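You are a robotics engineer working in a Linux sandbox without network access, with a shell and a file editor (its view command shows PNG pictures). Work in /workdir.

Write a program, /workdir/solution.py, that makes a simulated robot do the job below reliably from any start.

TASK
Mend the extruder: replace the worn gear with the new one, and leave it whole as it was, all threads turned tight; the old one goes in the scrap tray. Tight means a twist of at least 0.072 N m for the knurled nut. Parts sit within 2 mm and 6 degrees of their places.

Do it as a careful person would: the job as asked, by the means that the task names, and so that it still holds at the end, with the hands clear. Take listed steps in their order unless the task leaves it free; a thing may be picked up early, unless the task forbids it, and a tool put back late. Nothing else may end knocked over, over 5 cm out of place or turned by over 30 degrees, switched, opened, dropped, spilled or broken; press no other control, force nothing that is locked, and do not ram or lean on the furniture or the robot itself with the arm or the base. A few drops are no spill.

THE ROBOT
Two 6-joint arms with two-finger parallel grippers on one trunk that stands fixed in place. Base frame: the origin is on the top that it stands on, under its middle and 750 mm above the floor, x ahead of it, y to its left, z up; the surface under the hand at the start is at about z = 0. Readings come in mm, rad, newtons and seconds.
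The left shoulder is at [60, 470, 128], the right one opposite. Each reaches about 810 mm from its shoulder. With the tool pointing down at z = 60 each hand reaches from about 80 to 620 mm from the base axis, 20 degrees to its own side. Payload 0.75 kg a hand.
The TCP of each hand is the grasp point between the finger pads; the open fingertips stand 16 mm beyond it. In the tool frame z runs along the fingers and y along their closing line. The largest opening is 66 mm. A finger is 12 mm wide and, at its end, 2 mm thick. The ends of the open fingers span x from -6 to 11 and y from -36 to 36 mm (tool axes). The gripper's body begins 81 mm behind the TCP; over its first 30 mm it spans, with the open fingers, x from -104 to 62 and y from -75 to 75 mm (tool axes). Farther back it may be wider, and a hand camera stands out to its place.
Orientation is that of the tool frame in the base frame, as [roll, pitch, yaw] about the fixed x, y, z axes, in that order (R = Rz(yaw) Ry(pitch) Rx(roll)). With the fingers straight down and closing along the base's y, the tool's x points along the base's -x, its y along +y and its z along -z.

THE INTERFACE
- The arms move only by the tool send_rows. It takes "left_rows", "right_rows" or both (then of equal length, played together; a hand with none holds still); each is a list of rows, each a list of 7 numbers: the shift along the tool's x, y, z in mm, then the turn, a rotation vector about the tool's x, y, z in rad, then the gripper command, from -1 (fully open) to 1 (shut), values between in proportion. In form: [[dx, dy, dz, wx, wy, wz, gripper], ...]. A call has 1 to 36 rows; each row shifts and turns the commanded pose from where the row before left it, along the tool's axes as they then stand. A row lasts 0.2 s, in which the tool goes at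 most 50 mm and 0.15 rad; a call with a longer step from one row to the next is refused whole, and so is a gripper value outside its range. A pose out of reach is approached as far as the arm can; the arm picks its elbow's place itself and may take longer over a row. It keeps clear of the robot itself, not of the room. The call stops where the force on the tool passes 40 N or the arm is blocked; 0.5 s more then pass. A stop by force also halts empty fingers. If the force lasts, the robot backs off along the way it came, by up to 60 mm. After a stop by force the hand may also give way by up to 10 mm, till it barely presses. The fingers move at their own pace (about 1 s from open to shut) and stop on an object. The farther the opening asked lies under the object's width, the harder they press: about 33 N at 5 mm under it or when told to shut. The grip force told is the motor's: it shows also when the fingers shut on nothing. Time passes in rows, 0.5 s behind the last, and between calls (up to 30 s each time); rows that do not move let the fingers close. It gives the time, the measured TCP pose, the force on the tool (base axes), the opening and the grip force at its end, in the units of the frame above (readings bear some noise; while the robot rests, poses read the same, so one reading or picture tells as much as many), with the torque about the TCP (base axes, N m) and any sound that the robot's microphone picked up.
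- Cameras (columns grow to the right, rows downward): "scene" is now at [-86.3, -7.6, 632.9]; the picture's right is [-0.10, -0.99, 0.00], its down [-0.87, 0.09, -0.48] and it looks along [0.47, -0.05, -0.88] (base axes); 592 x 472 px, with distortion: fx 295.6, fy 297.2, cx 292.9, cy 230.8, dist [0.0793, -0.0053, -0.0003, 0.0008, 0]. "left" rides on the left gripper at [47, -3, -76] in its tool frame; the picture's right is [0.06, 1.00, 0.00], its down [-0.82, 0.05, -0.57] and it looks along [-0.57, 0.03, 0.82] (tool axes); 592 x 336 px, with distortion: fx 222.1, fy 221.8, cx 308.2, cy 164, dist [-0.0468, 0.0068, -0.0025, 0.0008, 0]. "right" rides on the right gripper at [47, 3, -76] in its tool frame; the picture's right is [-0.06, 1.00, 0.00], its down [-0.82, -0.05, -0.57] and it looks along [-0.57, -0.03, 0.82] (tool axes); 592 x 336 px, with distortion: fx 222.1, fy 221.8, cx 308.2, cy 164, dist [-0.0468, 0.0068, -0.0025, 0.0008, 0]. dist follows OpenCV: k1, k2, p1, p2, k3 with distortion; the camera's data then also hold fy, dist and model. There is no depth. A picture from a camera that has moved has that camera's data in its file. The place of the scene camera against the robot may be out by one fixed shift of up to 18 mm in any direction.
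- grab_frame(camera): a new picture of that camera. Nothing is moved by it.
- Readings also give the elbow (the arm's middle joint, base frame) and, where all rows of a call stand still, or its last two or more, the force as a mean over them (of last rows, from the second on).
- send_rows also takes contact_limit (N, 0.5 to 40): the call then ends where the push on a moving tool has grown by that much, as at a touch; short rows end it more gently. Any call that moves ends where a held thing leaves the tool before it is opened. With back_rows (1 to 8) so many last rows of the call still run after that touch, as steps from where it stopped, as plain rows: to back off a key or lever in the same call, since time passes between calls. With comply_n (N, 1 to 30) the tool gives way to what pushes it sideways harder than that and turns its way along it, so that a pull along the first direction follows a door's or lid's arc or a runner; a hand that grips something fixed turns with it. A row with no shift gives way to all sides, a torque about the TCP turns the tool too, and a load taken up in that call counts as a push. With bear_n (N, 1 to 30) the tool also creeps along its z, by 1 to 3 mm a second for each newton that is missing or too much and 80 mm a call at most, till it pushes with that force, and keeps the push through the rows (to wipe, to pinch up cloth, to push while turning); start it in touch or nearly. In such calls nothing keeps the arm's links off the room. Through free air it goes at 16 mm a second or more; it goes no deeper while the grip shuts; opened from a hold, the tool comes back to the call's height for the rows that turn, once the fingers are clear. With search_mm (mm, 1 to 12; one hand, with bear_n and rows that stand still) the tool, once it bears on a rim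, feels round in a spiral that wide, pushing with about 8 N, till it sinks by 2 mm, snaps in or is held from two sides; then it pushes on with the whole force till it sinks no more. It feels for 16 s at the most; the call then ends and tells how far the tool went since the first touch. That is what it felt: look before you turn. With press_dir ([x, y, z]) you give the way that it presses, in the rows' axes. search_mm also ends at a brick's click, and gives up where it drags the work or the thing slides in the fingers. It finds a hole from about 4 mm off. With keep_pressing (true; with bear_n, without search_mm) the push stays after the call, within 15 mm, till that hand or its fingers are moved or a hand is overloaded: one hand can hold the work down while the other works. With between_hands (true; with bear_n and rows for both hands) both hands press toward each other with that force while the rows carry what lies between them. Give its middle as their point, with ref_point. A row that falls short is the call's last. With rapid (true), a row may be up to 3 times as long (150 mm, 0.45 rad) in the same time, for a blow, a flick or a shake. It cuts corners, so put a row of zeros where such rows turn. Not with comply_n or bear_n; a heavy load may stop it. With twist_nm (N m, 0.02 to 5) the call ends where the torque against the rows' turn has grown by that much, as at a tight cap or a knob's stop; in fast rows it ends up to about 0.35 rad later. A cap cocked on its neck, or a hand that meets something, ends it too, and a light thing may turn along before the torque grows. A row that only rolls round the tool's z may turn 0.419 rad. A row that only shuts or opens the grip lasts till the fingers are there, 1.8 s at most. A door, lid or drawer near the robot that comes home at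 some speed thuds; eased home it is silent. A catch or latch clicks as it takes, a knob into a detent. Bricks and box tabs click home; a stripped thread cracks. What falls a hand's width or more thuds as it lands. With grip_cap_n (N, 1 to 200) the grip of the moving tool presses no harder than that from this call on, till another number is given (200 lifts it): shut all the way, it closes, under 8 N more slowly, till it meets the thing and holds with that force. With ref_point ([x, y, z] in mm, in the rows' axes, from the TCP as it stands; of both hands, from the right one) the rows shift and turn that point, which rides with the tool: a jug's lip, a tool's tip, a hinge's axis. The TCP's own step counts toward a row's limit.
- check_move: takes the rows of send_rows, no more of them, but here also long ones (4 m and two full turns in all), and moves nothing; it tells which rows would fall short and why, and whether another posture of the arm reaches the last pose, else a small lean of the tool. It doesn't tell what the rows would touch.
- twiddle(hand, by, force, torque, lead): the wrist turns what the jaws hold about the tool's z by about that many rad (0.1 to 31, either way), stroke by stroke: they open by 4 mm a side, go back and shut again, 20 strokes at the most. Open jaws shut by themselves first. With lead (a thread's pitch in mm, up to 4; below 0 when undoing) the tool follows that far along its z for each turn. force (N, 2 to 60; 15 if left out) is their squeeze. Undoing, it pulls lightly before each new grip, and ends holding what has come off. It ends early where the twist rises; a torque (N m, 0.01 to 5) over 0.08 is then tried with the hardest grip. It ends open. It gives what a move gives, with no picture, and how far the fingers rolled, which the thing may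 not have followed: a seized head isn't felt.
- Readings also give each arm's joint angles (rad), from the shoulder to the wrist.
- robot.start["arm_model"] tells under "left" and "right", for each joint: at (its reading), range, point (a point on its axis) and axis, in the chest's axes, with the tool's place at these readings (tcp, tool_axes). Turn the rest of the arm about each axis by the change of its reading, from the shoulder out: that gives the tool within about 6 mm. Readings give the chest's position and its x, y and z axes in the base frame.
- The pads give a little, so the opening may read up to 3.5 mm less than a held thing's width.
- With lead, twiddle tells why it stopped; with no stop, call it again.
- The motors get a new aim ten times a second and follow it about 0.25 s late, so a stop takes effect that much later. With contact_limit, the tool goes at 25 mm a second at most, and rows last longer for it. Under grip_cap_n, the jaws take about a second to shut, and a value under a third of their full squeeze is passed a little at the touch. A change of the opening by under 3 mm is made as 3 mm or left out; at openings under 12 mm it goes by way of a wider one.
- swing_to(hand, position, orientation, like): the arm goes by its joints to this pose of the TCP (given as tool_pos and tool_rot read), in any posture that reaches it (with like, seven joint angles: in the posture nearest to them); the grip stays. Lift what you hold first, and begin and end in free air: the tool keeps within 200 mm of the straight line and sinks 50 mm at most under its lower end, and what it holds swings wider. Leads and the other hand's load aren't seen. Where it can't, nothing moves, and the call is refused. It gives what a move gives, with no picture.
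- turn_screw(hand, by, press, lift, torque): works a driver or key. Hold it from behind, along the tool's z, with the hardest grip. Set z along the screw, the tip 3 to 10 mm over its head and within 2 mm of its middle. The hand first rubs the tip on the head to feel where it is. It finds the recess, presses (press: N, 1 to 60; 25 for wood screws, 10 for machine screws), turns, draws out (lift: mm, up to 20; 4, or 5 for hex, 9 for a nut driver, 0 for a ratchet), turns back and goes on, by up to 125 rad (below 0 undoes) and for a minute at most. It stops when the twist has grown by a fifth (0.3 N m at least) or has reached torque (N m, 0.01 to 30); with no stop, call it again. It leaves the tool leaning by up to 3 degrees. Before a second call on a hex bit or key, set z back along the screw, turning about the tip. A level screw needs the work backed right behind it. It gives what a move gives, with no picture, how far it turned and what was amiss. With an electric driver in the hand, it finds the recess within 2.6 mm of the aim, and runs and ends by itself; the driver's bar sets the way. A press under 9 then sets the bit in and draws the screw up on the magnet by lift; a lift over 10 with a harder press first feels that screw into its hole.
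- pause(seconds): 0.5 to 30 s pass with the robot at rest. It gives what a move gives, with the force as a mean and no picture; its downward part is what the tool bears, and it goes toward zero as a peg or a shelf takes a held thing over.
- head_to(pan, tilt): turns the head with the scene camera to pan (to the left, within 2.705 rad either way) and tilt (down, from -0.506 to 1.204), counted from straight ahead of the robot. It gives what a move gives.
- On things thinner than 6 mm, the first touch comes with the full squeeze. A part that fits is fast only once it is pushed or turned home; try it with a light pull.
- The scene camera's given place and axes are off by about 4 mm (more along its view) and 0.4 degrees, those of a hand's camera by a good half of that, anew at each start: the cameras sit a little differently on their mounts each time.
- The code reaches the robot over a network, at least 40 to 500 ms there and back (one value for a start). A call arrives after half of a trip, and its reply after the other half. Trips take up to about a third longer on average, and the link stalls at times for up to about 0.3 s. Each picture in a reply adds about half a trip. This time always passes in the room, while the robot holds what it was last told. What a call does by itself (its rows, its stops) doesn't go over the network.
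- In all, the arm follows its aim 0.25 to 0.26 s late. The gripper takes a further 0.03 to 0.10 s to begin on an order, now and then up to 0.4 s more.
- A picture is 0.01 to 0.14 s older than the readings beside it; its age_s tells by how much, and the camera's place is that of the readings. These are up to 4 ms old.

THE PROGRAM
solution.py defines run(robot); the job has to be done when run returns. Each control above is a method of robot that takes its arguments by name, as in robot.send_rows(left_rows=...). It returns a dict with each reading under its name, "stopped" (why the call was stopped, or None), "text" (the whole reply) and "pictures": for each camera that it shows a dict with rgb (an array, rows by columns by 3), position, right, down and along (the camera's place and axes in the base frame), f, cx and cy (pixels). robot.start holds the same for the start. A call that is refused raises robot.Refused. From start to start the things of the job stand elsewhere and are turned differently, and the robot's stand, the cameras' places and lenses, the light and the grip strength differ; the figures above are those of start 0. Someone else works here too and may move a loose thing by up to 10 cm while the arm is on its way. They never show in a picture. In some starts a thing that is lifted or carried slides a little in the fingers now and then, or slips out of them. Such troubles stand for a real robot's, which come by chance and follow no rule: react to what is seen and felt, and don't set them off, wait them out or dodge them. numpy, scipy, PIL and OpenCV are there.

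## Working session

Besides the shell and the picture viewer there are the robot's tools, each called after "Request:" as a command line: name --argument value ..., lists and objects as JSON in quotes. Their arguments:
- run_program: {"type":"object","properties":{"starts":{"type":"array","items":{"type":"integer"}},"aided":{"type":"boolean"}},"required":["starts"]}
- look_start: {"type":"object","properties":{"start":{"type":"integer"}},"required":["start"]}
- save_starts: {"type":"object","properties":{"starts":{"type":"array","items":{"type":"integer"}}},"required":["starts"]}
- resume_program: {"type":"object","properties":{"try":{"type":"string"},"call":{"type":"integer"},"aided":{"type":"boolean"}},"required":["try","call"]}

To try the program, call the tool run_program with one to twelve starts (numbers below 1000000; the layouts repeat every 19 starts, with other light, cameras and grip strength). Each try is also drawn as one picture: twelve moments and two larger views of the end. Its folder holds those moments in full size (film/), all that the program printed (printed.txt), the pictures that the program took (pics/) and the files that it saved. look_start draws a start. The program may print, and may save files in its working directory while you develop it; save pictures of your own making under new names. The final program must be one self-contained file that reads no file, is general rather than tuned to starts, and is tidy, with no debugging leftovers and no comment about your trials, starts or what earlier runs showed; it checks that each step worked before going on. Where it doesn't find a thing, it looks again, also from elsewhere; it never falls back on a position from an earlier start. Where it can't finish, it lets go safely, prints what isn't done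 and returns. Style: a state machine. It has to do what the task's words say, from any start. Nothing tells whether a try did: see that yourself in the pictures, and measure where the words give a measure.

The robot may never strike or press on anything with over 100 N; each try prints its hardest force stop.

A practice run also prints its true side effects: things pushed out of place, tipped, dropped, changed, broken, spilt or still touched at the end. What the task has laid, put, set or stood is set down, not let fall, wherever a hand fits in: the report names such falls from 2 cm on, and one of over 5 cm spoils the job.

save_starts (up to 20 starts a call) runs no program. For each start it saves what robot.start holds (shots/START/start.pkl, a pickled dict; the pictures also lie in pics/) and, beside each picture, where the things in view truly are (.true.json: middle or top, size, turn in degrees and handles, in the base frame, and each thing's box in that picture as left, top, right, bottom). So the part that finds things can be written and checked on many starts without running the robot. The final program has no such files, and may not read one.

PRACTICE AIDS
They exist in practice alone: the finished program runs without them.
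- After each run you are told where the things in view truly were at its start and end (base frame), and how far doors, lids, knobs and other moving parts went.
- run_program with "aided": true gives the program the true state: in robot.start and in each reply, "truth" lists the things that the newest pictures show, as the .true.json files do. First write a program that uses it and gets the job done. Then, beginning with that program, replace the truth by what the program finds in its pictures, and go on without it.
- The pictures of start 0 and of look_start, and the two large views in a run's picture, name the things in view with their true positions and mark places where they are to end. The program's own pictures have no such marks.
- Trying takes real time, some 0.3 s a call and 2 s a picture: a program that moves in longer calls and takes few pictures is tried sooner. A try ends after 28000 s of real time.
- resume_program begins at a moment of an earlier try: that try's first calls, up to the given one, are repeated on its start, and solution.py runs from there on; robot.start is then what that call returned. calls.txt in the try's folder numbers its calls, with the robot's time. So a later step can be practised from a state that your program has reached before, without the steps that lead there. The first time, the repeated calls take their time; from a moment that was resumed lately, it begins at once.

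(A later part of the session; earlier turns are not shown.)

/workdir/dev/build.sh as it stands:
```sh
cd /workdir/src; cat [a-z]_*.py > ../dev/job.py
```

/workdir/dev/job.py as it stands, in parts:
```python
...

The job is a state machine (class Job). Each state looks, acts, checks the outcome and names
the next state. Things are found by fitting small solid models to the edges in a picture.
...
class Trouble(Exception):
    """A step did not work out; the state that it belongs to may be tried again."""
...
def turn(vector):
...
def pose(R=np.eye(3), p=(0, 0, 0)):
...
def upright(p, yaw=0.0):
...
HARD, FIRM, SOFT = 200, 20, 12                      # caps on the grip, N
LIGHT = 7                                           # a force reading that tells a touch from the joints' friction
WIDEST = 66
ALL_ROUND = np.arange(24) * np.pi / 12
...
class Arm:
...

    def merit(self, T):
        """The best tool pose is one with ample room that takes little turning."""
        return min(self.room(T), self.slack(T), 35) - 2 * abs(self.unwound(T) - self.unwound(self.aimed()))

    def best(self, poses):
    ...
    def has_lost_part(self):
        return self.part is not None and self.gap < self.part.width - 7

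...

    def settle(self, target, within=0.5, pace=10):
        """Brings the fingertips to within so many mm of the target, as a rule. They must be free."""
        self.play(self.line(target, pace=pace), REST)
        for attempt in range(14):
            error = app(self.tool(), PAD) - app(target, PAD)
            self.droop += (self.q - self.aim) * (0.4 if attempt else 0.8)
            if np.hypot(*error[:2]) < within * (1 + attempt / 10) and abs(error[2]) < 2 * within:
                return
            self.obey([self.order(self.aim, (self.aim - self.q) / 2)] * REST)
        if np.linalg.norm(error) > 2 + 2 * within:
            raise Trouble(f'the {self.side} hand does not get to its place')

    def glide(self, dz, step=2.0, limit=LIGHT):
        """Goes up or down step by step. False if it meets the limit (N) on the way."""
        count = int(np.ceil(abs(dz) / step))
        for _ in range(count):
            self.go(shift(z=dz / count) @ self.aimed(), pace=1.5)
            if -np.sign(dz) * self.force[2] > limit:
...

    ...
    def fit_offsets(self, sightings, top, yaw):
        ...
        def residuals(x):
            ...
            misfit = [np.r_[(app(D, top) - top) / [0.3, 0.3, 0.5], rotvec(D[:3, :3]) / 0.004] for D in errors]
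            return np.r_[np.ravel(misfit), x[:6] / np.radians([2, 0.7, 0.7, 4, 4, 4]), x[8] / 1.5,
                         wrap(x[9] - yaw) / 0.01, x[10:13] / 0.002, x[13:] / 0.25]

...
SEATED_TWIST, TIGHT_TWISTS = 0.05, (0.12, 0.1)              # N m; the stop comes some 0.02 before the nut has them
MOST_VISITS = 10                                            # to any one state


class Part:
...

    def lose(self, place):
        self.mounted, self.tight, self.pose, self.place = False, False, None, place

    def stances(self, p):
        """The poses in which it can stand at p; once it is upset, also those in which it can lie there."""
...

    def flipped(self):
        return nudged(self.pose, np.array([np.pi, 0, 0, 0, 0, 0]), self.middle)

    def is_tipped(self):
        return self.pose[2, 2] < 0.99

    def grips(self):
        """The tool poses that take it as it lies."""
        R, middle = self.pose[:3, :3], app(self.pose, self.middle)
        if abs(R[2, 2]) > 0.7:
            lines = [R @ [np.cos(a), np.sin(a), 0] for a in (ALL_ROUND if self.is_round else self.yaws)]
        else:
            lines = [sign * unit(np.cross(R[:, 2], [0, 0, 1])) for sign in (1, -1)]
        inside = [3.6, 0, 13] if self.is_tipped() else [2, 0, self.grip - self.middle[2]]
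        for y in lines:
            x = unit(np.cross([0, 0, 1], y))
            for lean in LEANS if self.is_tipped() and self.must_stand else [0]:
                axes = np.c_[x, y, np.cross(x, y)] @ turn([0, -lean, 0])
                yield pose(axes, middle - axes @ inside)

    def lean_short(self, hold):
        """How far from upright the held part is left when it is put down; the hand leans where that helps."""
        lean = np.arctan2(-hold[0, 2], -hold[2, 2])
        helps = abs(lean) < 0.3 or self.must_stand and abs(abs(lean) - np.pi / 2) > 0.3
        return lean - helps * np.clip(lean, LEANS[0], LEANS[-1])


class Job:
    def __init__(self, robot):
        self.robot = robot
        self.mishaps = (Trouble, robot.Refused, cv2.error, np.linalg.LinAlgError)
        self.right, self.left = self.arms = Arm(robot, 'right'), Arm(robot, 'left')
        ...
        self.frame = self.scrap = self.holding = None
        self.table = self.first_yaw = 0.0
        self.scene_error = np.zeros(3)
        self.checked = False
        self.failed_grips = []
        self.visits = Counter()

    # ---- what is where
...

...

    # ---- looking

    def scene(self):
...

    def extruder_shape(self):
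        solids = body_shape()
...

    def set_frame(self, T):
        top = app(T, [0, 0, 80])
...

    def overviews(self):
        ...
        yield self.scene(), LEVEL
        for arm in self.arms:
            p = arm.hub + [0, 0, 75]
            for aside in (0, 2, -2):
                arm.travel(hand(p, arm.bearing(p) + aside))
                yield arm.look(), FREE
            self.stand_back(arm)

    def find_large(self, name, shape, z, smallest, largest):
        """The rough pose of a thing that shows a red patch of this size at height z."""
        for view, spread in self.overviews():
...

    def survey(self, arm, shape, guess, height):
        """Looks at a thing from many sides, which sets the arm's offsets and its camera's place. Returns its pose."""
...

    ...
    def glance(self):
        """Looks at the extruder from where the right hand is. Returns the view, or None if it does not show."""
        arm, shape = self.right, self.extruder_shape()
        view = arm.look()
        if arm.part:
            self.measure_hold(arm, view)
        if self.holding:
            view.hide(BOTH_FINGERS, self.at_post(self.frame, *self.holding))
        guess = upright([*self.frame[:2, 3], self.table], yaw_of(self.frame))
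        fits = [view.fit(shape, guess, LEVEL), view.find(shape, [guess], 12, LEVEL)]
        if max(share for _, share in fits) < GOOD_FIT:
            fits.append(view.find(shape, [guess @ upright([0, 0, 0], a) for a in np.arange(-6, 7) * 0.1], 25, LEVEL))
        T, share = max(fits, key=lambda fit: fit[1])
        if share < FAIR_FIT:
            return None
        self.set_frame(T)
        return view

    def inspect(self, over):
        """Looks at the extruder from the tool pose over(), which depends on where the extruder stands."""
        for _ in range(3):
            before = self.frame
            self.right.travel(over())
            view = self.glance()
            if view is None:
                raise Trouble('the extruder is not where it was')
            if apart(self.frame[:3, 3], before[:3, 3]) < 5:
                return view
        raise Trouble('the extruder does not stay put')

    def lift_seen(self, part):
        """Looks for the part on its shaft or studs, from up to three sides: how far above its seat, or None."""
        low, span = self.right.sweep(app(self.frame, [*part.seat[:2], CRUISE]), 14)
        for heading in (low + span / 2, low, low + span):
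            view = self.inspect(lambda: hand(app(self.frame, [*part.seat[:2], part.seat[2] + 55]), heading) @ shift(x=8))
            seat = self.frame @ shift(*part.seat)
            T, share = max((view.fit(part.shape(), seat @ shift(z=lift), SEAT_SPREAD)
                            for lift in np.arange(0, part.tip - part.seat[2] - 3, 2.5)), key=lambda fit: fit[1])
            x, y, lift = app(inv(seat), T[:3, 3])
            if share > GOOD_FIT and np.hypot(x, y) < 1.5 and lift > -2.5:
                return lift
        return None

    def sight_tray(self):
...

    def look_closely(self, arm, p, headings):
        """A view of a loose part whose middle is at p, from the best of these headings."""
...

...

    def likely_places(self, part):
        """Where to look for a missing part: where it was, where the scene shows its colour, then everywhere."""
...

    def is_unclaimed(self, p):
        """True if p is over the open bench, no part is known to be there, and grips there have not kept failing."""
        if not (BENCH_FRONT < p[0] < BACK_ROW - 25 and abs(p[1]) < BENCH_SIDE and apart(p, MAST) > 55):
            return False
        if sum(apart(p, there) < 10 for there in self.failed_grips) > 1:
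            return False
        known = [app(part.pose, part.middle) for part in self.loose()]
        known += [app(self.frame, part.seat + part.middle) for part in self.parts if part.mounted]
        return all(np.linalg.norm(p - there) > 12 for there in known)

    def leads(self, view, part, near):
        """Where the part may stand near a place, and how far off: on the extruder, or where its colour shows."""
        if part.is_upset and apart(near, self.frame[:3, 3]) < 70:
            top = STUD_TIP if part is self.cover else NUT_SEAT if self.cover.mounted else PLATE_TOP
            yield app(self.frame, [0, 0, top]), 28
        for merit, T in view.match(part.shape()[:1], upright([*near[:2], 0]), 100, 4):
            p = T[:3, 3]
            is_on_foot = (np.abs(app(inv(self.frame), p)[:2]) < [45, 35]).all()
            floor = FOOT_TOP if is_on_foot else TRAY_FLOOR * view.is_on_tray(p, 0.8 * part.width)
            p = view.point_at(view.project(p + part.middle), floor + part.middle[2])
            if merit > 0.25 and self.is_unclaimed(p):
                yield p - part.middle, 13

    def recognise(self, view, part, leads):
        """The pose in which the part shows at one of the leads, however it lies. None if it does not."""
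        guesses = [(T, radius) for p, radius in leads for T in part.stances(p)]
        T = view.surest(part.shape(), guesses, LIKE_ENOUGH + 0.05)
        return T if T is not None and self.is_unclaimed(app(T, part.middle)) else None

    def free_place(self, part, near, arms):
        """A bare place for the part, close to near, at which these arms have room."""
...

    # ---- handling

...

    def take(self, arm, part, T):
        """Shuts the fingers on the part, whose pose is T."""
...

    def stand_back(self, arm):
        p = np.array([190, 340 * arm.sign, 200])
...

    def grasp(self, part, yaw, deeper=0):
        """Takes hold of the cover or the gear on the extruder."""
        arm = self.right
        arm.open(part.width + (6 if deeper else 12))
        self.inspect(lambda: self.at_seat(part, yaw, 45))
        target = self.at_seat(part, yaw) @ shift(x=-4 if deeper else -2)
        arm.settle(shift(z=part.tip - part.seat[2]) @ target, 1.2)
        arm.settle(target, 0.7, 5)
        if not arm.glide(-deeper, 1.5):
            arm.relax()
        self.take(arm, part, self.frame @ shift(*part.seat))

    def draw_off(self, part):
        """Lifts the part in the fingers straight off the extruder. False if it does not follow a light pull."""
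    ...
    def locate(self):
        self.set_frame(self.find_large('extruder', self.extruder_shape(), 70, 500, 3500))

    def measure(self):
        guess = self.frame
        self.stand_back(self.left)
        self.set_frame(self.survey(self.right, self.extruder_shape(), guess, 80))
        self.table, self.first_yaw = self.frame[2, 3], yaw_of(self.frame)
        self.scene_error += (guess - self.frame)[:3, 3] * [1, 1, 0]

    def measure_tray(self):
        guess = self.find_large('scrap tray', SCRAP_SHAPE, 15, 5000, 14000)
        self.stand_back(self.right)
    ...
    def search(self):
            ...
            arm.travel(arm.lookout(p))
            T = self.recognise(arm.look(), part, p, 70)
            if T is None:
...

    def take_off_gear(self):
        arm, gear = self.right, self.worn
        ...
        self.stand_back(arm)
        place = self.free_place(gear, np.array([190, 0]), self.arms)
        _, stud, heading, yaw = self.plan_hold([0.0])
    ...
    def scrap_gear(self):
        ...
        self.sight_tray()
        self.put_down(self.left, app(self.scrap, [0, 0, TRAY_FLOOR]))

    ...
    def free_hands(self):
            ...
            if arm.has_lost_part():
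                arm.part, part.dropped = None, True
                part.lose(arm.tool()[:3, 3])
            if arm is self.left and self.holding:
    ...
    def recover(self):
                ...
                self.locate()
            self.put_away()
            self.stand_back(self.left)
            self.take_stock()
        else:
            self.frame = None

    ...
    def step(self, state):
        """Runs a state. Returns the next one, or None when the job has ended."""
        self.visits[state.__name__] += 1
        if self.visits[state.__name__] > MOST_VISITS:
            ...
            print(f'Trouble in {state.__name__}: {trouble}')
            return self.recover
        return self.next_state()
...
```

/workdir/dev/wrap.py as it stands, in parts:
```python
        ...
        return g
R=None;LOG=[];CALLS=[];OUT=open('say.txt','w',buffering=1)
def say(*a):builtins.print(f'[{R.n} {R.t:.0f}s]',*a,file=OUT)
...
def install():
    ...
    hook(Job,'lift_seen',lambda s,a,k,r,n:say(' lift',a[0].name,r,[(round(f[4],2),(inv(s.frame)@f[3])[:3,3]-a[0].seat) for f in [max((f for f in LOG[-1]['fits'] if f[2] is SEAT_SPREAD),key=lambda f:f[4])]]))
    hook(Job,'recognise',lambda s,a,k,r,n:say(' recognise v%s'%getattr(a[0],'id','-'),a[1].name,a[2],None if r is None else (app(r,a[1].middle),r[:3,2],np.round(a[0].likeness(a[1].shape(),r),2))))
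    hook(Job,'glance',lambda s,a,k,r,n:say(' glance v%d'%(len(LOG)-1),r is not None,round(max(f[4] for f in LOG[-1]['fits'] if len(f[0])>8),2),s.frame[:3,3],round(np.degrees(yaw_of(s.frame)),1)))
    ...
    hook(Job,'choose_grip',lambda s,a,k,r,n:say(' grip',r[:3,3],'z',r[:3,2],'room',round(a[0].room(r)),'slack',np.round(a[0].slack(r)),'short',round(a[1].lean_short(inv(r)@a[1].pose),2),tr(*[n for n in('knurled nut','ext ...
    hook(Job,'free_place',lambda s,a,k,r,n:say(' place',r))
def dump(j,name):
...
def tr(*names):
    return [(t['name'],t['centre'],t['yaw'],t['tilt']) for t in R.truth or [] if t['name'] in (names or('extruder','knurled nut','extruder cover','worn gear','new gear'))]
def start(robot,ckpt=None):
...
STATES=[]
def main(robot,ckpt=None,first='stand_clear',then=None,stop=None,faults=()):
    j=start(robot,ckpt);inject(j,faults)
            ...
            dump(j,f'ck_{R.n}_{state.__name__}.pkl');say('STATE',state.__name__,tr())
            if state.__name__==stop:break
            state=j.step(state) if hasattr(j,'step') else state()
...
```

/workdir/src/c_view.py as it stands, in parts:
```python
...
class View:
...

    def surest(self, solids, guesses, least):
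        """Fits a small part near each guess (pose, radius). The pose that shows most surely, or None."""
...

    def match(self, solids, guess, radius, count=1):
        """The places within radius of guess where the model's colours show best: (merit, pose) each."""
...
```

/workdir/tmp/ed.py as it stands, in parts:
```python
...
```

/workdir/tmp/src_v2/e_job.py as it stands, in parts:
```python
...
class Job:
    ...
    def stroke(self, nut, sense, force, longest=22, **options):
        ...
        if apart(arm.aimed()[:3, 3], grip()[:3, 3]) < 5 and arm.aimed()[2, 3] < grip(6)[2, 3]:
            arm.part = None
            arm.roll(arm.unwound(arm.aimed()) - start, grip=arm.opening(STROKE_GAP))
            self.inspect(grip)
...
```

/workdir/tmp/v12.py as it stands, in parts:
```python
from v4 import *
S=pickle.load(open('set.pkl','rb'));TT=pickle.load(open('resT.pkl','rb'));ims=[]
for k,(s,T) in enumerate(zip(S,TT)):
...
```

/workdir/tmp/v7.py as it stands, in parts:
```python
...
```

View /workdir/tmp/a.png

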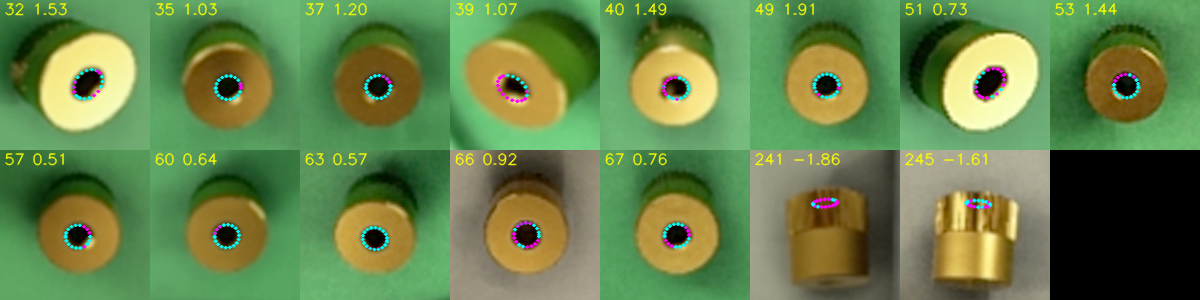

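```bash
cd /workdir/tmp; cat > e2.py <<'E'
from ed import *
# ---- view: several views decide
between('c',"    def surest(self","    def match(self","")
s=open('/workdir/src/c_view.py').read().rstrip('\n')+'''


def surest(views, solids, guesses, least):
    """Fits a small part near each guess (pose, radius). The pose that the views bear out best, or None."""
    best, most = None, 0
    for guess, radius in guesses:
        fits = [view.fit(solids, view.snap(solids, guess, radius), STANDING)[0] for view in views]
        likeness, edges = np.array([view.likeness(solids, T) for view, T in zip(views, fits)]).T
        ratings, middles = np.maximum(likeness - 0.5, 0) * edges, [app(T, solids[0].corners.mean(0)) for T in fits]
        agree = np.array([apart(middle, middles[ratings.argmax()]) < 5 for middle in middles])
        if 2 * (agree & (likeness > least)).sum() > len(views) and ratings[agree].sum() > most:
            best, most = fits[ratings.argmax()], ratings[agree].sum()
    return best

'''
open('/workdir/src/c_view.py','w').write(s)
# ---- arm
between('d',"    def settle(self","    def glide","""    def settle(self, target, within=0.5, pace=10):
        \"\"\"Brings the fingertips to within so many mm of the target, as a rule. They must be free.\"\"\"
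        droop = self.droop
        self.play(self.line(target, pace=pace), REST)
        for attempt in range(14):
            error = app(self.tool(), PAD) - app(target, PAD)
            if np.linalg.norm(self.force) > BLOCKED or np.abs(self.droop - droop).max() > 0.06:
                break
            self.droop = self.droop + (self.q - self.aim) * (0.4 if attempt else 0.8)
            if np.hypot(*error[:2]) < within * (1 + attempt / 10) and abs(error[2]) < 2 * within:
                return
            self.obey([self.order(self.aim, (self.aim - self.q) / 2)] * REST)
        if np.linalg.norm(error) > 2 + 2 * within or np.linalg.norm(self.force) > BLOCKED:
            self.droop = droop
            raise Trouble(f'the {self.side} hand does not get to its place')

""")
sub('d',"""LIGHT = 7                                           # a force reading that tells a touch from the joints' friction
""","""LIGHT, BLOCKED = 7, 18                              # force readings that tell a touch, and an obstacle, from friction
""")
sub('d',"""np.radians([2, 0.7, 0.7, 4, 4, 4]), x[8] / 1.5,""","""np.radians([2, 0.7, 0.7, 4, 4, 4]), x[8] / 0.2,""")
sub('d',"""    def merit(self, T):
        \"\"\"The best tool pose is one with ample room that takes little turning.\"\"\"
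        return min(self.room(T), self.slack(T), 35) - 2 * abs(self.unwound(T) - self.unwound(self.aimed()))
""","""    def ease(self, T):
        room = self.room(T)
        return room if room < 0 else min(room, self.slack(T))

    def merit(self, T):
        \"\"\"The best tool pose is one with ample room that takes little turning.\"\"\"
        return min(self.ease(T), 35) - 2 * abs(self.unwound(T) - self.unwound(self.aimed()))
""")
sub('d',"""        return self.part is not None and self.gap < self.part.width - 7""","""        return self.part is not None and self.gap < self.part.width - 8""")
# ---- parts
sub('e',"""MOST_VISITS = 10                                            # to any one state
""","""MOST_VISITS, MOST_TROUBLES = 25, 5                          # in any one state
""")
between('e',"    def lose(self","    def stances","""    def lose(self, place, is_upset=True):
        self.mounted, self.tight, self.pose, self.place = False, False, None, place
        self.is_upset |= is_upset

""")
between('e',"    def grips(self)","class Job","""    def grips(self):
        \"\"\"The tool poses that take it as it lies, each with the width that the fingers meet.\"\"\"
        R, middle = self.pose[:3, :3], app(self.pose, self.middle)
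        if abs(R[2, 2]) > 0.7:
            lines = [(R @ [np.cos(a), np.sin(a), 0], self.width) for a in (ALL_ROUND if self.is_round else self.yaws)]
        else:
            lines = [(sign * line, width) for sign in (1, -1)
                     for line, width in ((np.cross(R[:, 2], [0, 0, 1]), self.width), (R[:, 2], 2 * self.middle[2]))]
        for line, width in lines:
            y = unit(line * [1, 1, 0])
            x = np.cross([0, 0, 1], y)
            for lean in LEANS:
                axes = np.c_[x, y, np.cross(x, y)] @ turn([0, -lean, 0])
                inside = [3.6, 0, 13] if lean or self.is_tipped() else [2, 0, self.grip - self.middle[2]]
                yield pose(axes, middle - axes @ inside), width

    def righting(self, hold):
        \"\"\"The lean of the hand with which the held part is put down, and how far from upright that leaves it.\"\"\"
        tilt = np.arctan2(-hold[0, 2], -hold[2, 2]) if abs(hold[1, 2]) < 0.7 else np.pi / 2
        lean = np.clip(tilt, LEANS[0], LEANS[-1])
        helps = abs(tilt - lean) < 0.2 or self.must_stand and abs(abs(tilt) - np.pi / 2) > 0.3
        return helps * lean, tilt - helps * lean


""")
sub('e',"""        self.table = self.first_yaw = 0.0
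""","""        self.first_yaw = 0.0
""")
sub('e',"""        self.failed_grips = []
        self.visits = Counter()
""","""        self.dead_ends = []
        self.visits, self.troubles = Counter(), Counter()
""")
# ---- looking
between('e',"    def extruder_shape(self)","    def set_frame","""    def extruder_shape(self, *others):
        solids = body_shape()
        for part in self.parts:
            if part.mounted or part in others:
                solids += part.shape(*(part.seat + [0, 0, part.lift]))
        return solids

    def extruder_shapes(self):
        \"\"\"How the extruder may look: a missing cover may have fallen back on it.\"\"\"
        return [self.extruder_shape()] + [self.extruder_shape(self.cover)] * (self.cover in self.missing())

""")
between('e',"    def find_large(self","    def survey","""    def find_large(self, name, shapes, z, smallest, largest):
        \"\"\"The rough pose of a thing that shows a red patch of this size at height z.\"\"\"
        for view, spread in self.overviews():
            fits = [view.find(shape, [upright(p, yaw) for yaw in np.arange(36) * np.pi / 18], 25, spread)
                    for p in view.patches('red', z, smallest, largest) for shape in shapes]
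            T, share = max(fits, key=lambda fit: fit[1], default=(None, 0))
            if share > FAIR_FIT:
                return upright([*T[:2, 3], 0], yaw_of(T))
        raise Trouble(f'the {name} is nowhere to be seen')

""")
between('e',"        arm, shape = self.right, self.extruder_shape()\n        view = arm.look()","        T, share = max(fits, key=lambda fit: fit[1])\n        if share < FAIR_FIT","""        arm, shapes = self.right, self.extruder_shapes()
        view = arm.look()
        if arm.part:
            self.measure_hold(arm, view)
        if self.holding:
            view.hide(BOTH_FINGERS, self.at_post(self.frame, *self.holding))
        guess = upright([*self.frame[:2, 3], 0], yaw_of(self.frame))
        fits = [fit for shape in shapes for fit in (view.fit(shape, guess, LEVEL), view.find(shape, [guess], 12, LEVEL))]
        if max(share for _, share in fits) < GOOD_FIT:
            guesses = [guess @ upright([0, 0, 0], a) for a in np.arange(-6, 7) * 0.1]
            fits += [view.find(shape, guesses, 25, LEVEL) for shape in shapes]
""")
between('e',"    def look_closely(self","    def likely_places","""    def look_closely(self, arm, p, former=()):
        \"\"\"A view of a loose part whose middle is at p, from another side than the former views.\"\"\"
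        def merit(T):
            turns = [abs(wrap(yaw_of(T) - yaw_of(view.camera @ inv(arm.eye)))) for view in former]
            return arm.merit(T) + 20 * min([1.5, *turns])

        z = CRUISE if apart(p, self.frame[:3, 3]) < 80 else p[2] + 50
        for back in range(0, 100, 20):
            poses = [hand([*p[:2], z + back / 2], heading) @ shift(x=back) for heading in ALL_ROUND]
            poses = [T for T in poses if arm.room(T) > 5]
            if poses:
                break
        arm.travel(max(poses, key=merit) if poses else arm.lookout(p))
        return arm.look()

    def spot(self, arm, part):
        \"\"\"Looks at a loose part from close by, and notes its pose.\"\"\"
        misses = []
        for _ in range(4):
            p = app(part.pose, part.middle)
            view = self.look_closely(arm, p, misses)
            T = surest([view], part.shape(), [(part.pose, 6), (part.pose, 25)], LIKE_ENOUGH - 0.1 * part.is_tipped())
            if T is not None:
                part.pose = T
                if apart(app(T, part.middle), p) < 6:
                    return
            elif misses:
                break
            else:
                misses.append(view)
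        part.lose(p, False)
        raise Trouble(f'the {part.name} is not where it was')

""")
between('e',"    def is_unclaimed(self","    def leads","""    def is_unclaimed(self, p):
        \"\"\"True if p is over the open bench, nothing is known to be there, and it has not been a dead end twice.\"\"\"
        if not (BENCH_FRONT < p[0] < BACK_ROW + 5 and abs(p[1]) < BENCH_SIDE and apart(p, MAST) > 55):
            return False
        if sum(apart(p, there) < 10 for there in self.dead_ends) > 1:
            return False
        if distance_to(self.extruder_shape(), app(inv(self.frame), [p])) < 1:
            return False
        return all(np.linalg.norm(p - app(part.pose, part.middle)) > 13 for part in self.loose())

""")
between('e',"    def recognise(self","    def free_place","""    def recognise(self, views, part, leads):
        \"\"\"The pose in which the part shows at one of the leads, however it lies. None if it does not.\"\"\"
        guesses = [(T, radius) for p, radius in leads for T in part.stances(p)]
        T = surest(views, part.shape(), guesses, LIKE_ENOUGH - 0.05 * part.is_upset)
        return T if T is not None and self.is_unclaimed(app(T, part.middle)) else None

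    def identify(self, arm, part, T):
        \"\"\"Looks from close by, if need be from several sides, whether the part is at about T, and how it lies.\"\"\"
        p, views = app(T, part.middle), []
        floor = min(app(T, solid.corners)[:, 2].min() for solid in part.shape())
        for count in (3,) if part.is_upset else (1, 3):
            while len(views) < count:
                views.append(self.look_closely(arm, p, views))
            part.pose = self.recognise(views, part, [(np.r_[p[:2], floor], 10)])
            if part.pose is not None:
                break
        if part is self.new and part.is_upset and part.pose is not None:
            shape = part.shape()
            fits = [view.fit(shape, part.pose, STANDING)[0] for view in views]
            teeth, hub = (np.prod([view.roughness(T, 8.8, np.arange(4) + z) for view, T in zip(views, fits)])
                          for z in (2, 12))
            if hub > teeth:
                part.pose = nudged(part.pose, np.array([np.pi, 0, 0, 0, 0, 0]), part.middle)

""")
sub('e',"""    def flipped(self):
        return nudged(self.pose, np.array([np.pi, 0, 0, 0, 0, 0]), self.middle)

""","")
between('e',"    def free_place(self","    # ---- handling","""    def free_places(self, part, near, arms):
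        \"\"\"Bare places for the part at which these arms have room, the ones close to near first.\"\"\"
        grid, room, on_tray = (a[::4, ::4] for a in self.scene().free_room())
        grid[..., 2] = TRAY_FLOOR * on_tray
        usable = (room > part.width / 2 + 18) & (grid[..., 0] > 10 + 60 * part.is_upset)
        cost = np.linalg.norm(grid[..., :2] - near[:2], axis=2) - np.minimum(room, 50) + 100 * on_tray * (len(arms) == 1)
        others = [other.pose[:3, 3] for other in self.loose() if other is not part]
        places = [p for p in grid[usable][np.argsort(cost[usable])] if apart(p, self.frame[:3, 3]) > 85
                  and all(apart(p, other) > 60 for other in others) and all(arm.reaches(p) for arm in arms)]
        return (p for need in (25, 10) for p in places
                if all(arm.room(arm.facing(p + [0, 0, part.grip])) > need for arm in arms))

""")
# ---- handling
between('e',"    def take(self","    def stand_back","""    def take(self, arm, part, T, width=None):
        \"\"\"Shuts the fingers on the part, whose pose is T.\"\"\"
        arm.shut(width or part.width)
        hold = inv(arm.tool()) @ T
        askew = np.arctan2(-hold[1, 0], hold[1, 1])
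        hold = hold @ upright([0, 0, 0], askew if part.is_round else wrap(4 * askew) / 4)
        arm.part, arm.hold, part.pose = part, shift(y=-app(hold, part.middle)[1]) @ hold, None

    def choose_grip(self, arm, part, room_later):
        \"\"\"The grip that keeps clear of other things, has room now and later, and helps to bring the part upright.

        Returns the tool's pose, the width that the fingers meet, and their opening.
        \"\"\"
        things = [(self.extruder_shape(), self.frame)] + [(it.shape(), it.pose) for it in self.loose() if it is not part]
        grips = []
        for T, width in part.grips():
            ease = min(arm.ease(T), arm.ease(T @ shift(z=-35)))
            if ease < 0:
                continue
            hold = inv(T) @ part.pose
            short = abs(part.righting(hold)[1]) * part.must_stand
            ease = min(ease, arm.merit(T), room_later(yaw_of(T) - yaw_of(part.pose)))
            merit = ease + 8 * min(ease - 10, 0) - 60 * short - 100 * (1 + T[2, 2]) - 20 * abs(hold[1, 2])
            for play in (18, 7):
                outline = np.vstack([hand_outline(width + gap) for gap in np.linspace(0, play, 4)])
                clearance = min(distance_to(shape, app(inv(where) @ T, outline)) for shape, where in things)
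                grips.append((merit + play + 40 * min(clearance, 2.5), T, width, width + play))
        if not grips:
            raise Trouble(f'the hand cannot get at the {part.name}')
        return max(grips, key=lambda grip: grip[0])[1:]

    def pick_up(self, arm, part, room_later=lambda yaw: np.inf):
        arm.open(part.width + 18)
        self.spot(arm, part)
        try:
            target, width, gap = self.choose_grip(arm, part, room_later)
            arm.travel(target @ shift(z=-35))
            if part.is_tipped() or gap < part.width + 18:
                T = surest([arm.look()], part.shape(), [(part.pose, 4)], LIKE_ENOUGH)
                if T is not None:
                    target = pose(p=app(T, part.middle) - app(part.pose, part.middle)) @ target
                    part.pose = T
                arm.open(gap)
            arm.settle(shift(z=4) @ target @ shift(z=-8), min(1.5, (gap - width) / 10))
            arm.settle(target, 0.8, 4)
            self.take(arm, part, part.pose, width)
        except Trouble:
            part.lose(app(part.pose, part.middle))
            raise
        arm.rise(target[2, 3] + 25)

    def fetch(self, arm, part, **options):
        \"\"\"Gets a loose part into this hand; from beyond its reach the other hand brings it over.\"\"\"
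        if not arm.reaches(part.pose[:3, 3]):
            self.stand_both_back()
            places = self.free_places(part, np.array([190, 0]), self.arms)
            self.pick_up(arm.other, part)
            self.put_down(arm.other, places)
            if part.pose is None:
                raise Trouble(f'the {part.name} may have rolled')
        self.stand_back(arm.other)
        self.pick_up(arm, part, **options)
        if part.must_stand and arm.hold[2, 2] > -0.95:
            raise Trouble(f'the {part.name} is not upright in the fingers')

    def put_down(self, arm, places):
        \"\"\"Stands the held part on the first place with room. Held too far aslant, it is left to tip onto a face.\"\"\"
        part = arm.part

        def over(z, heading):
            lean, short = part.righting(arm.hold)
            T = hand([0, 0, 0], heading) @ pose(turn([0, -lean, 0]))
            return pose(p=p + part.middle + [0, 0, z + 4 * bool(short)] - app(T @ arm.hold, part.middle)) @ T

        for p in places:
            headings = [a for a in ALL_ROUND if arm.ease(over(0, a)) > 10 and arm.slack(over(30, a)) > 10]
            if headings:
                break
        else:
            raise Trouble(f'there is no free place for the {part.name}')
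        heading = max(headings, key=lambda heading: arm.merit(over(0, heading)))
        arm.travel(over(30, heading))
        self.measure_hold(arm, arm.look())
        arm.settle(over(6, heading), 1.5)
        if arm.glide(-24):
            raise Trouble(f'the {part.name} finds no ground')
        arm.relax()
        T = arm.tool() @ arm.hold
        if T[2, 2] < 0.98:
            part.lose(p)
        else:
            part.pose = upright([*T[:2, 3], p[2]], yaw_of(T))
        arm.back_off(part.width + 16)

""")
between('e',"    def grasp(self","    def draw_off","""    def grasp(self, part, yaw, deeper=0):
        \"\"\"Takes hold of a part on the extruder.\"\"\"
        arm = self.right
        arm.open(part.width + (6 if deeper else 11))
        self.inspect(lambda: self.at_seat(part, yaw, 45))
        target = self.at_seat(part, yaw, part.lift) @ shift(x=-4 if deeper else -2)
        arm.settle(shift(z=max(part.tip - part.seat[2], 14)) @ target, 1.2)
        arm.settle(target, 0.7, 5)
        if not arm.glide(-deeper, 1.5):
            arm.relax()
        self.take(arm, part, self.frame @ shift(*part.seat) @ shift(z=part.lift))

""")
# ---- states
sub('e',"self.find_large('extruder', self.extruder_shape(), 70","self.find_large('extruder', self.extruder_shapes(), 70")
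sub('e',"self.find_large('scrap tray', SCRAP_SHAPE, 15","self.find_large('scrap tray', [SCRAP_SHAPE], 15")
sub('e',"        self.table, self.first_yaw = self.frame[2, 3], yaw_of(self.frame)\n","        self.first_yaw = yaw_of(self.frame)\n")
between('e',"            T = self.recognise(arm.look(), part, p, 70)","    def take_off_gear","""            view = arm.look()
            T = self.recognise([view], part, self.leads(view, part, p))
            if T is not None:
                self.identify(arm, part, T)
                if part.pose is not None:
                    return
                self.dead_ends.append(app(T, part.middle))
                if part.place is None:
                    return part.lose(self.dead_ends[-1], False)
        self.dead_ends, part.is_upset = [], True
        raise Trouble(f'the {part.name} is nowhere to be seen')

    def rescue(self):
        \"\"\"Stands a part that lies awkwardly on a free place, or brings it nearer to standing.\"\"\"
        part = self.awkward()[0]
        arm = self.arm_for(part.pose[:3, 3])
        self.stand_both_back()
        places = self.free_places(part, self.roomy_side(), [arm])
        self.pick_up(arm, part)
        self.put_down(arm, places)

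    def put_away(self):
        for arm in self.arms:
            part = arm.part
            if part:
                self.stand_both_back()
                self.put_down(arm, self.free_places(part, self.roomy_side(), [arm]))

    def take_off_nut(self):
        arm, nut = self.right, next(nut for nut in self.nuts if nut.mounted)
        self.stand_both_back()
        places = self.free_places(nut, self.frame[:3, 3], [arm])
        turns = nut.lift / THREAD_PITCH
        while turns < 2 * THREAD_LENGTH / THREAD_PITCH:
            turns += self.stroke(nut, -1, SOFT if turns else HARD) / (2 * np.pi)
            if turns > THREAD_LENGTH / THREAD_PITCH + 0.5:
                arm.back_off(STROKE_GAP)
                self.grasp(nut, self.best_yaw(nut))
                if self.draw_off(nut):
                    return self.put_down(arm, places)
        raise Trouble('a nut does not come off')

    def take_off_cover(self):
        self.stand_both_back()
        places = self.free_places(self.cover, self.frame[:3, 3], [self.right])
        angle = self.plan_hold(np.radians(np.arange(-90, 91, 7.5)))[0]
        self.grasp(self.cover, max(self.cover.yaws, key=lambda yaw: self.swivel_room(yaw, angle)))
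        if angle:
            self.swivel(angle)
        if not self.draw_off(self.cover):
            raise Trouble('the cover does not come off')
        self.put_down(self.right, places)

""")
sub('e',"place = self.free_place(gear, np.array([190, 0]), self.arms)","places = self.free_places(gear, np.array([190, 0]), self.arms)")
sub('e',"        self.stand_back(self.left)\n        self.put_down(arm, place)","        self.stand_back(self.left)\n        self.put_down(arm, places)")
sub('e',"self.put_down(self.left, app(self.scrap, [0, 0, TRAY_FLOOR]))","self.put_down(self.left, [app(self.scrap, [x, y, TRAY_FLOOR]) for x, y in ((0, 0), *square(15, 0))])")
sub('e',"""                arm.part, part.dropped = None, True
""","""                arm.part = None
""")
sub('e',"""            self.put_away()
            self.stand_back(self.left)
            self.take_stock()
""","""            self.put_away()
            if not self.missing():
                self.stand_back(self.left)
                self.take_stock()
""")
between('e',"        for arm in self.arms:\n            with suppress(*self.mishaps):\n                if arm.part:","        goals =","""        for arm in self.arms:
            if arm.part:
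                with suppress(*self.mishaps):
                    arm.glide(-250, 3)
                with suppress(*self.mishaps):
                    arm.back_off(arm.gap + 12)
            with suppress(*self.mishaps):
                self.stand_back(arm)
""")
between('e',"        self.visits[state.__name__] += 1","            return self.recover","""        name = state.__name__
        self.visits[name] += 1
        if self.visits[name] > MOST_VISITS or self.troubles[name] >= MOST_TROUBLES:
            return self.give_up()
        try:
            state()
        except self.mishaps as trouble:
            print(f'Trouble in {name}: {trouble}')
            self.troubles[name] += 1
""")
sub('e',"""    # ---- looking
""","""    def roomy_side(self):
        \"\"\"A point on the bench, well away from the extruder, where a hand can lean.\"\"\"
        return np.array([160, self.frame[1, 3] + 150])

    # ---- looking
""")
E
python3 e2.py; cd ..; sh dev/build.sh; python3 -m pyflakes dev/job.py 2>&1 | head; grep -n "self.table\|dropped\|free_place(\|lean_short\|failed_grips" dev/job.py dev/wrap.py
```

```text
python3.13: No module named pyflakes
dev/wrap.py:50:    hook(Job,'choose_grip',lambda s,a,k,r,n:say(' grip',r[:3,3],'z',r[:3,2],'room',round(a[0].room(r)),'slack',np.round(a[0].slack(r)),'short',round(a[1].lean_short(inv(r)@a[1].pose),2),tr(*[n for n in('knurled nut','extruder cover','worn gear','new gear') if a[1].name in n])))
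```

```bash
cd /workdir/tmp; cat > e3.py <<'E'
from ed import *
sub('e',"(6 if deeper else 11)","(6 if deeper else 12)")
sub('e',"        self.dead_ends = []\n","        self.dead_ends, self.failed_grips = [], []\n")
between('e',"    def look_closely(self","    def spot","""    def look_closely(self, arm, p, former=()):
        \"\"\"A view of a loose part whose middle is at p, from another side than the former views.\"\"\"
        def viewpoint(heading, back):
            T = hand(p + [0, 0, 50], heading) @ shift(x=back)
            return hand([*T[:2, 3], CRUISE], heading) if apart(T[:3, 3], self.frame[:3, 3]) < 80 else T

        def merit(T):
            turns = [abs(wrap(yaw_of(T) - yaw_of(view.camera @ inv(arm.eye)))) for view in former]
            return arm.merit(T) + 20 * min([1.5, *turns])

        rings = ([viewpoint(heading, back) for heading in ALL_ROUND] for back in range(0, 100, 20))
        poses = next(filter(None, ([T for T in ring if arm.room(T) > 5] for ring in rings)), [arm.lookout(p)])
        arm.travel(max(poses, key=merit))
        return arm.look()

""")
between('e',"    def leads(self","    def recognise","""    def leads(self, view, part, near):
        \"\"\"Where the part may stand, and how far off: on the extruder, at the place itself, where its colour shows.\"\"\"
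        def floor(p):
            is_on_foot = (np.abs(app(inv(self.frame), p)[:2]) < [45, 35]).all()
            return FOOT_TOP if is_on_foot else TRAY_FLOOR * view.is_on_tray(p, 0.8 * part.width)

        near = near * [1, 1, 0]
        if part.is_upset and apart(near, self.frame[:3, 3]) < 70:
            top = STUD_TIP if part is self.cover else NUT_SEAT if self.cover.mounted else PLATE_TOP
            yield app(self.frame, [0, 0, top]), 28
        elif self.is_unclaimed(near + part.middle):
            yield near + [0, 0, floor(near)], 25
        for merit, T in view.match(part.shape()[:1], upright(near), 100, 4):
            p = view.point_at(view.project(app(T, part.middle)), floor(T[:3, 3]) + part.middle[2])
            if merit > 0.15 and self.is_unclaimed(p):
                yield p - part.middle, 13

""")
sub('e',"""            merit = ease + 8 * min(ease - 10, 0) - 60 * short - 100 * (1 + T[2, 2]) - 20 * abs(hold[1, 2])
""","""            merit = ease + 8 * min(ease - 10, 0) - 60 * short - 100 * (1 + T[2, 2]) - 20 * abs(hold[1, 2])
            merit -= 80 * sum(apart(T[:3, 3], G[:3, 3]) < 15 and abs(T[:3, 1] @ G[:3, 1]) > 0.8 for G in self.failed_grips)
""")
between('e',"        try:\n            target, width, gap","        arm.rise(target[2, 3] + 25)","""        target, width, gap = self.choose_grip(arm, part, room_later)
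        try:
            arm.travel(target @ shift(z=-35))
            if part.is_tipped() or gap < part.width + 18:
                T = surest([arm.look()], part.shape(), [(part.pose, 4)], LIKE_ENOUGH)
                if T is not None:
                    target, part.pose = pose(p=app(T, part.middle) - app(part.pose, part.middle)) @ target, T
                arm.open(gap)
            arm.settle(shift(z=4) @ target @ shift(z=-8), min(1.5, (gap - width) / 10))
            arm.settle(target, 0.8, 4)
            self.take(arm, part, part.pose, width)
        except Trouble:
            part.lose(app(part.pose, part.middle))
            self.failed_grips.append(target)
            if arm.gap < 5:
                self.dead_ends.append(part.place)
            raise
""")
between('e',"        for p in places:\n            headings","            if headings:","""        def has_room(heading):
            T = over(0, heading)
            if arm.ease(T) < 10 or arm.slack(over(30, heading)) < 10:
                return False
            x, y, z = (T @ arm.hold)[:3, 2]
            next_grips = (leaning(p + part.middle, np.arctan2(y, x) + a, LEANS[k]) for a, k in ((0, 0), (np.pi, -1)))
            return z > 0.75 or not part.must_stand or any(arm.ease(G) > 20 for G in next_grips)

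        for p in places:
            headings = list(filter(has_room, ALL_ROUND))
""")
E
python3 e3.py; cd ..; sh dev/build.sh
python3 - <<'E'
s=open('/workdir/dev/wrap.py').read()
import re
L=s.split('\n')
for i,l in enumerate(L):
    if "hook(Job,'recognise'" in l:L[i]="""    hook(Job,'recognise',lambda s,a,k,r,n:say(' recognise',['v%s'%getattr(v,'id','-') for v in a[0]],a[1].name,None if r is None else (app(r,a[1].middle),r[:3,2],[round(v.likeness(a[1].shape(),v.fit(a[1].shape(),r,STANDING)[0])[0],2) for v in a[0]])))
    hook(Job,'spot',lambda s,a,k,r,n:say(' spot v%d'%(len(LOG)-1),n,a[1].name,app(a[1].pose,a[1].middle),a[1].pose[:3,2],round(LAST[0].likeness(a[1].shape(),a[1].pose)[0],2)))
    hook(Arm,'look',lambda s,a,k,r,n:LAST.__setitem__(0,r))"""
    if "hook(Job,'choose_grip'" in l:L[i]="""    hook(Job,'choose_grip',lambda s,a,k,r,n:say(' grip',r[0][:3,3],'z',r[0][:3,2],r[1:],'ease',round(a[0].ease(r[0])),'righting',np.round(a[1].righting(inv(r[0])@a[1].pose),2),tr(*[n for n in('knurled nut','extruder cover','worn gear','new gear') if a[1].name in n])))"""
    if "hook(Job,'free_place'" in l:L[i]="""    hook(Job,'put_down',lambda s,a,k,r,n:say(' put',a[0].tool()[:3,3],a[0].tool()[:3,2],tr('knurled nut','extruder cover','worn gear','new gear')))"""
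s='\n'.join(L).replace("R=None;LOG=[]","LAST=[None];R=None;LOG=[]")
s=s.replace("def main(robot,ckpt=None,first='stand_clear',then=None,stop=None,faults=()):","def main(robot,ckpt=None,first='stand_clear',then=None,stop=None,faults=(),limit=2300):")
s=s.replace("if state.__name__==stop:break","if state.__name__==stop or R.t>limit or j.troubles['search']>1:say('Not done: cut');break")
s=s.replace("for t in R.truth or [] if t['name'] in","for t in R.truth or [] if 'centre' in t and t['name'] in")
open('/workdir/dev/wrap.py','w').write(s)
E
cat > tmp/v13.py <<'E'
from v4 import *
import time
def up(j):
    for p in j.parts:p.is_upset=getattr(p,'dropped',False)
    j.dead_ends=[];j.failed_grips=[];return j
# multi-view recognition
def multi(run,ck,part,ids,p):
    j=up(job(run,ck));P=j.parts[part];P.is_upset=True;P.pose=None;P.mounted=False;L=pickle.load(open(f'/workdir/runs/{run}/log.pkl','rb'));V=[]
    for i in ids:e=L[i];v=View(e['picture'],e['camera'],e['balance']);v.hidden=e['hidden'];V.append(v)
    t=time.time();T=j.recognise(V,P,[(np.array(p,float),10)]);print(run,ids,None if T is None else (app(T,P.middle),T[:3,2]),round(time.time()-t,1))
multi('040_start41',669,1,[91,92,94],[176,-97,0]);multi('040_start41',669,1,[95,102,103],[176,-97,0]);multi('040_start41',669,1,[107,108,114],[176,-97,0])
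multi('040_start42',365,3,[48,49,50],[30,-217,53.3]);multi('040_start42',365,3,[57,58,59],[30,-220,53.3])
multi('040_start48',237,1,[56,57,76],[230,-171,0])
for run,ck,k in(('040_start42',385,3),('040_start41',638,1),('040_start44',177,0),('040_start43',None,4)):
    if ck is None:ck=sorted(int(f.split('ck_')[1].split('_')[0]) for f in glob.glob(f'/workdir/runs/{run}/ck_*rescue*'))[0]
    j=up(job(run,ck));P=[p for p in j.awkward()][0];t=time.time();T,w,g=j.choose_grip(j.right,P,lambda y:np.inf)
    print(run,P.name,app(P.pose,P.middle),P.pose[:3,2],'grip z',T[:3,2],'y',T[:3,1],w,g,'ease',round(j.right.ease(T)),P.righting(inv(T)@P.pose),'clear',distance_to(j.extruder_shape(),app(inv(j.frame)@T,hand_outline(g))),round(time.time()-t,1))
E
cd tmp; python3 v13.py
```

```text
040_start41 [91, 92, 94] (array([172.81, -96.52,   7.89]), array([-0.45,  0.89,  0.  ])) 1.2
040_start41 [95, 102, 103] (array([173.19, -96.25,   7.98]), array([-0.47,  0.88,  0.  ])) 1.1
040_start41 [107, 108, 114] (array([174.12, -96.82,   6.79]), array([-0.49,  0.87,  0.  ])) 1.2
040_start42 [48, 49, 50] (array([  29.92, -216.51,   62.45]), array([-0.98, -0.2 ,  0.  ])) 1.9
040_start42 [57, 58, 59] None 1.8
040_start48 [56, 57, 76] (array([ 230.95, -172.82,    9.77]), array([0.98, 0.21, 0.  ])) 0.9
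040_start42 worn gear [  29.42 -216.8    62.14] [-0.98 -0.21  0.  ] grip z [ 0.  0. -1.] y [-0.98 -0.21  0.  ] 18.0 25.0 ease 76 (np.float64(0.0), np.float64(1.5707963267948966)) clear -0.37389054776717234 0.0
040_start41 knurled nut [200.78 -70.39   6.03] [0.38 0.93 0.  ] grip z [ 0.  0. -1.] y [-0.93  0.38  0.  ] 18 36 ease 26 (np.float64(0.0), np.float64(1.5706269271860682)) clear 35.12478949284987 0.0
040_start44 knurled nut [   5.43 -246.1     4.98] [ 0.95  0.32 -0.  ] grip z [ 0.  0. -1.] y [ 0.32 -0.95  0.  ] 18 36 ease 28 (np.float64(-0.0), np.float64(-1.5712010402455245)) clear 46.22473408205791 0.0Traceback (most recent call last):
  File "/workdir/tmp/v13.py", line 16, in <module>
    j=up(job(run,ck));P=[p for p in j.awkward()][0];t=time.time();T,w,g=j.choose_grip(j.right,P,lambda y:np.inf)
                                                                        ~~~~~~~~~~~~~^^^^^^^^^^^^^^^^^^^^^^^^^^^
  File "/workdir/dev/job.py", line 1313, in choose_grip
    raise Trouble(f'the hand cannot get at the {part.name}')
job.Trouble: the hand cannot get at the new gear
```

```bash
cd /workdir; python3 tmp/v7.py 040_start48 231 -172 9 55 56 57 74 76; cp tmp/a.png tmp/b.png; python3 tmp/v7.py 040_start42 30 -220 63 57 58 59 48 49; python3 -c "
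import cv2,numpy as np
cv2.imwrite('/workdir/tmp/a.png',np.vstack([cv2.imread('/workdir/tmp/b.png'),cv2.imread('/workdir/tmp/a.png')]))"
```

```text
(no output)
```

View /workdir/tmp/a.png

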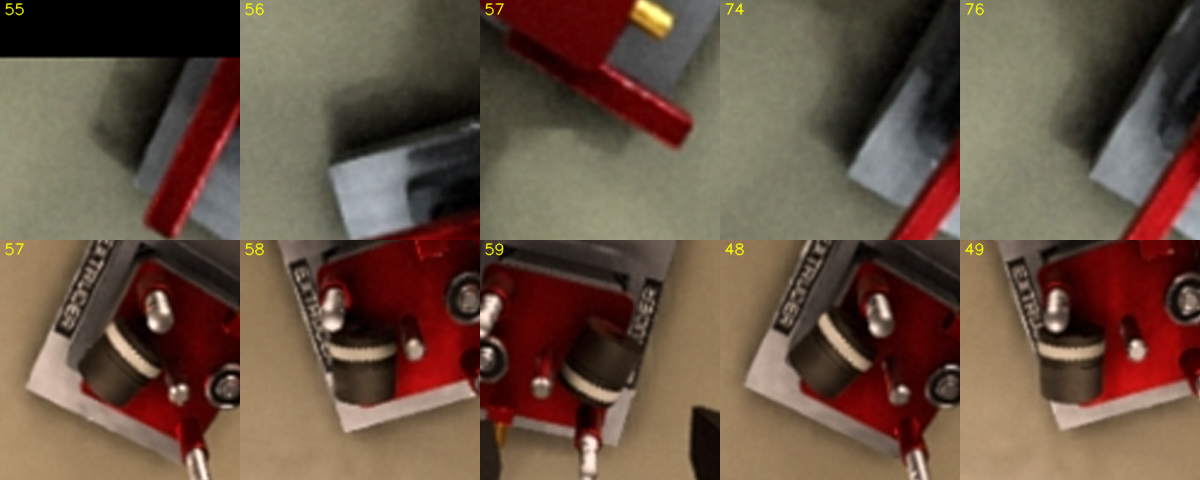

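```bash
cd /workdir/tmp; cat > v14.py <<'E'
from v4 import *
S=pickle.load(open('set.pkl','rb'));TT=pickle.load(open('resT.pkl','rb'));R=pickle.load(open('res.pkl','rb'))
SH={0:nut_shape,2:cover_shape,3:worn_gear_shape,4:new_gear_shape}
def feats(v,sh,T):
    _,px,nv,ti,w=v.borders(sh,T);seen,st=v.edges_near(px,nv,ti,2);good=np.linalg.norm(seen-px,axis=1)<.8
    g=lambda d:slopes(v.sample(v.rgb,(seen+d*nv)[None])[0]-v.sample(v.rgb,(seen-d*nv)[None])[0],ti)
    a,b=g(.7),g(3.5)
    crisp=good&(a>8)&(a>.42*b)
    return [v.likeness(sh,T)[0],np.average(good*st**2,weights=w),np.average(good*np.clip(a/60,0,1),weights=w),np.average(crisp,weights=w)]
F={}
for s,T,r in zip(S,TT,R):
    if T is None or r[1][1][0]!='ok':continue
    e=s['e'];v=View(e['picture'],e['camera'],e['balance']);v.hidden=e['hidden']
    F.setdefault((s['part'],round(s['tilt']/90),s['dist']>170),[]).append(feats(v,SH[s['part']](),T))
for k in sorted(F):print(k,len(F[k]),np.min(F[k],0),np.median(F[k],0))
for run,ck,part,items in(('040_start48',237,1,[(55,230,-171,0),(56,230,-171,0),(74,230,-172,0),(76,230,-172,0),(53,167,-210,10),(62,196,57,4),(95,245,-243,0)]),('040_start49',319,3,[(72,178,320,0),(75,183,320,0),(78,180,323,0),(99,170,284,0),(109,191,-181,0)]),('040_start41',669,1,[(i,174,-97,0) for i in(90,91,92,94,95,108,116)]),('040_start42',365,3,[(i,30,-219,53) for i in(57,58,59)])):
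    j=job(run,ck);P=j.parts[part];P.is_upset=True;L=pickle.load(open(f'/workdir/runs/{run}/log.pkl','rb'))
    for i,*p in items:
        e=L[i];v=View(e['picture'],e['camera'],e['balance']);v.hidden=e['hidden']
        T=surest([v],P.shape(),[(G,10) for G in P.stances(np.array(p,float))],.5)
        print(run,i,None if T is None else (np.round(feats(v,P.shape(),T),2),round(v.likeness(P.shape(),T)[1])))
E
python3 v14.py
```

```text
(0, 0, np.False_) 2 [0.93 0.82 0.53 0.75] [1.06 0.88 0.7  0.85]
(0, 0, np.True_) 35 [0.88 0.68 0.48 0.71] [1.29 0.97 0.8  0.96]
(0, 1, np.False_) 13 [0.87 0.67 0.54 0.58] [1.04 0.75 0.69 0.72]
(0, 1, np.True_) 12 [0.86 0.63 0.52 0.48] [1.15 0.87 0.74 0.71]
(2, 0, np.False_) 4 [1.1  0.61 0.33 0.19] [1.16 0.68 0.39 0.48]
(2, 0, np.True_) 35 [0.98 0.5  0.28 0.14] [1.13 0.66 0.37 0.53]
(3, 0, np.False_) 27 [1.06 0.79 0.66 0.77] [1.32 0.95 0.89 0.9 ]
(3, 0, np.True_) 8 [0.87 0.7  0.61 0.62] [1.3  0.96 0.89 0.92]
(3, 1, np.False_) 12 [0.86 0.55 0.41 0.54] [1.07 0.75 0.64 0.69]
(3, 1, np.True_) 9 [0.86 0.54 0.44 0.42] [0.96 0.67 0.55 0.66]
(4, 0, np.False_) 15 [0.89 0.56 0.5  0.29] [1.14 0.8  0.58 0.6 ]
(4, 0, np.True_) 24 [0.99 0.78 0.41 0.71] [1.29 0.98 0.89 0.92]
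(4, 1, np.False_) 2 [1.11 0.69 0.38 0.5 ] [1.14 0.7  0.48 0.5 ]
(4, 1, np.True_) 19 [0.85 0.51 0.37 0.24] [1.03 0.65 0.46 0.48]
040_start48 55 (array([0.81, 0.58, 0.34, 0.04]), 28)
040_start48 56 (array([0.85, 0.56, 0.38, 0.35]), 49)
040_start48 74 (array([0.84, 0.55, 0.4 , 0.24]), 49)
040_start48 76 (array([0.88, 0.57, 0.42, 0.33]), 49)
040_start48 53 (array([0.81, 0.66, 0.45, 0.66]), 35)
040_start48 62 (array([0.91, 0.52, 0.4 , 0.28]), 43)
040_start48 95 (array([0.86, 0.59, 0.44, 0.44]), 45)
040_start49 72 (array([0.83, 0.47, 0.33, 0.1 ]), 72)
040_start49 75 (array([0.87, 0.53, 0.43, 0.35]), 60)
040_start49 78 (array([0.86, 0.55, 0.37, 0.28]), 60)
040_start49 99 (array([0.67, 0.58, 0.45, 0.4 ]), 92)
040_start49 109 None
040_start41 90 (array([0.77, 0.53, 0.36, 0.06]), 49)
040_start41 91 (array([0.96, 0.72, 0.64, 0.68]), 50)
040_start41 92 (array([1.06, 0.77, 0.74, 0.74]), 31)
040_start41 94 (array([0.8 , 0.71, 0.54, 0.64]), 50)
040_start41 95 (array([0.85, 0.66, 0.52, 0.58]), 50)
040_start41 108 (array([0.87, 0.62, 0.49, 0.53]), 49)
040_start41 116 (array([0.8 , 0.53, 0.34, 0.22]), 49)
040_start42 57 (array([0.74, 0.61, 0.56, 0.5 ]), 78)
040_start42 58 (array([0.66, 0.43, 0.35, 0.26]), 102)
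040_start42 59 (array([0.98, 0.69, 0.53, 0.75]), 93)
```

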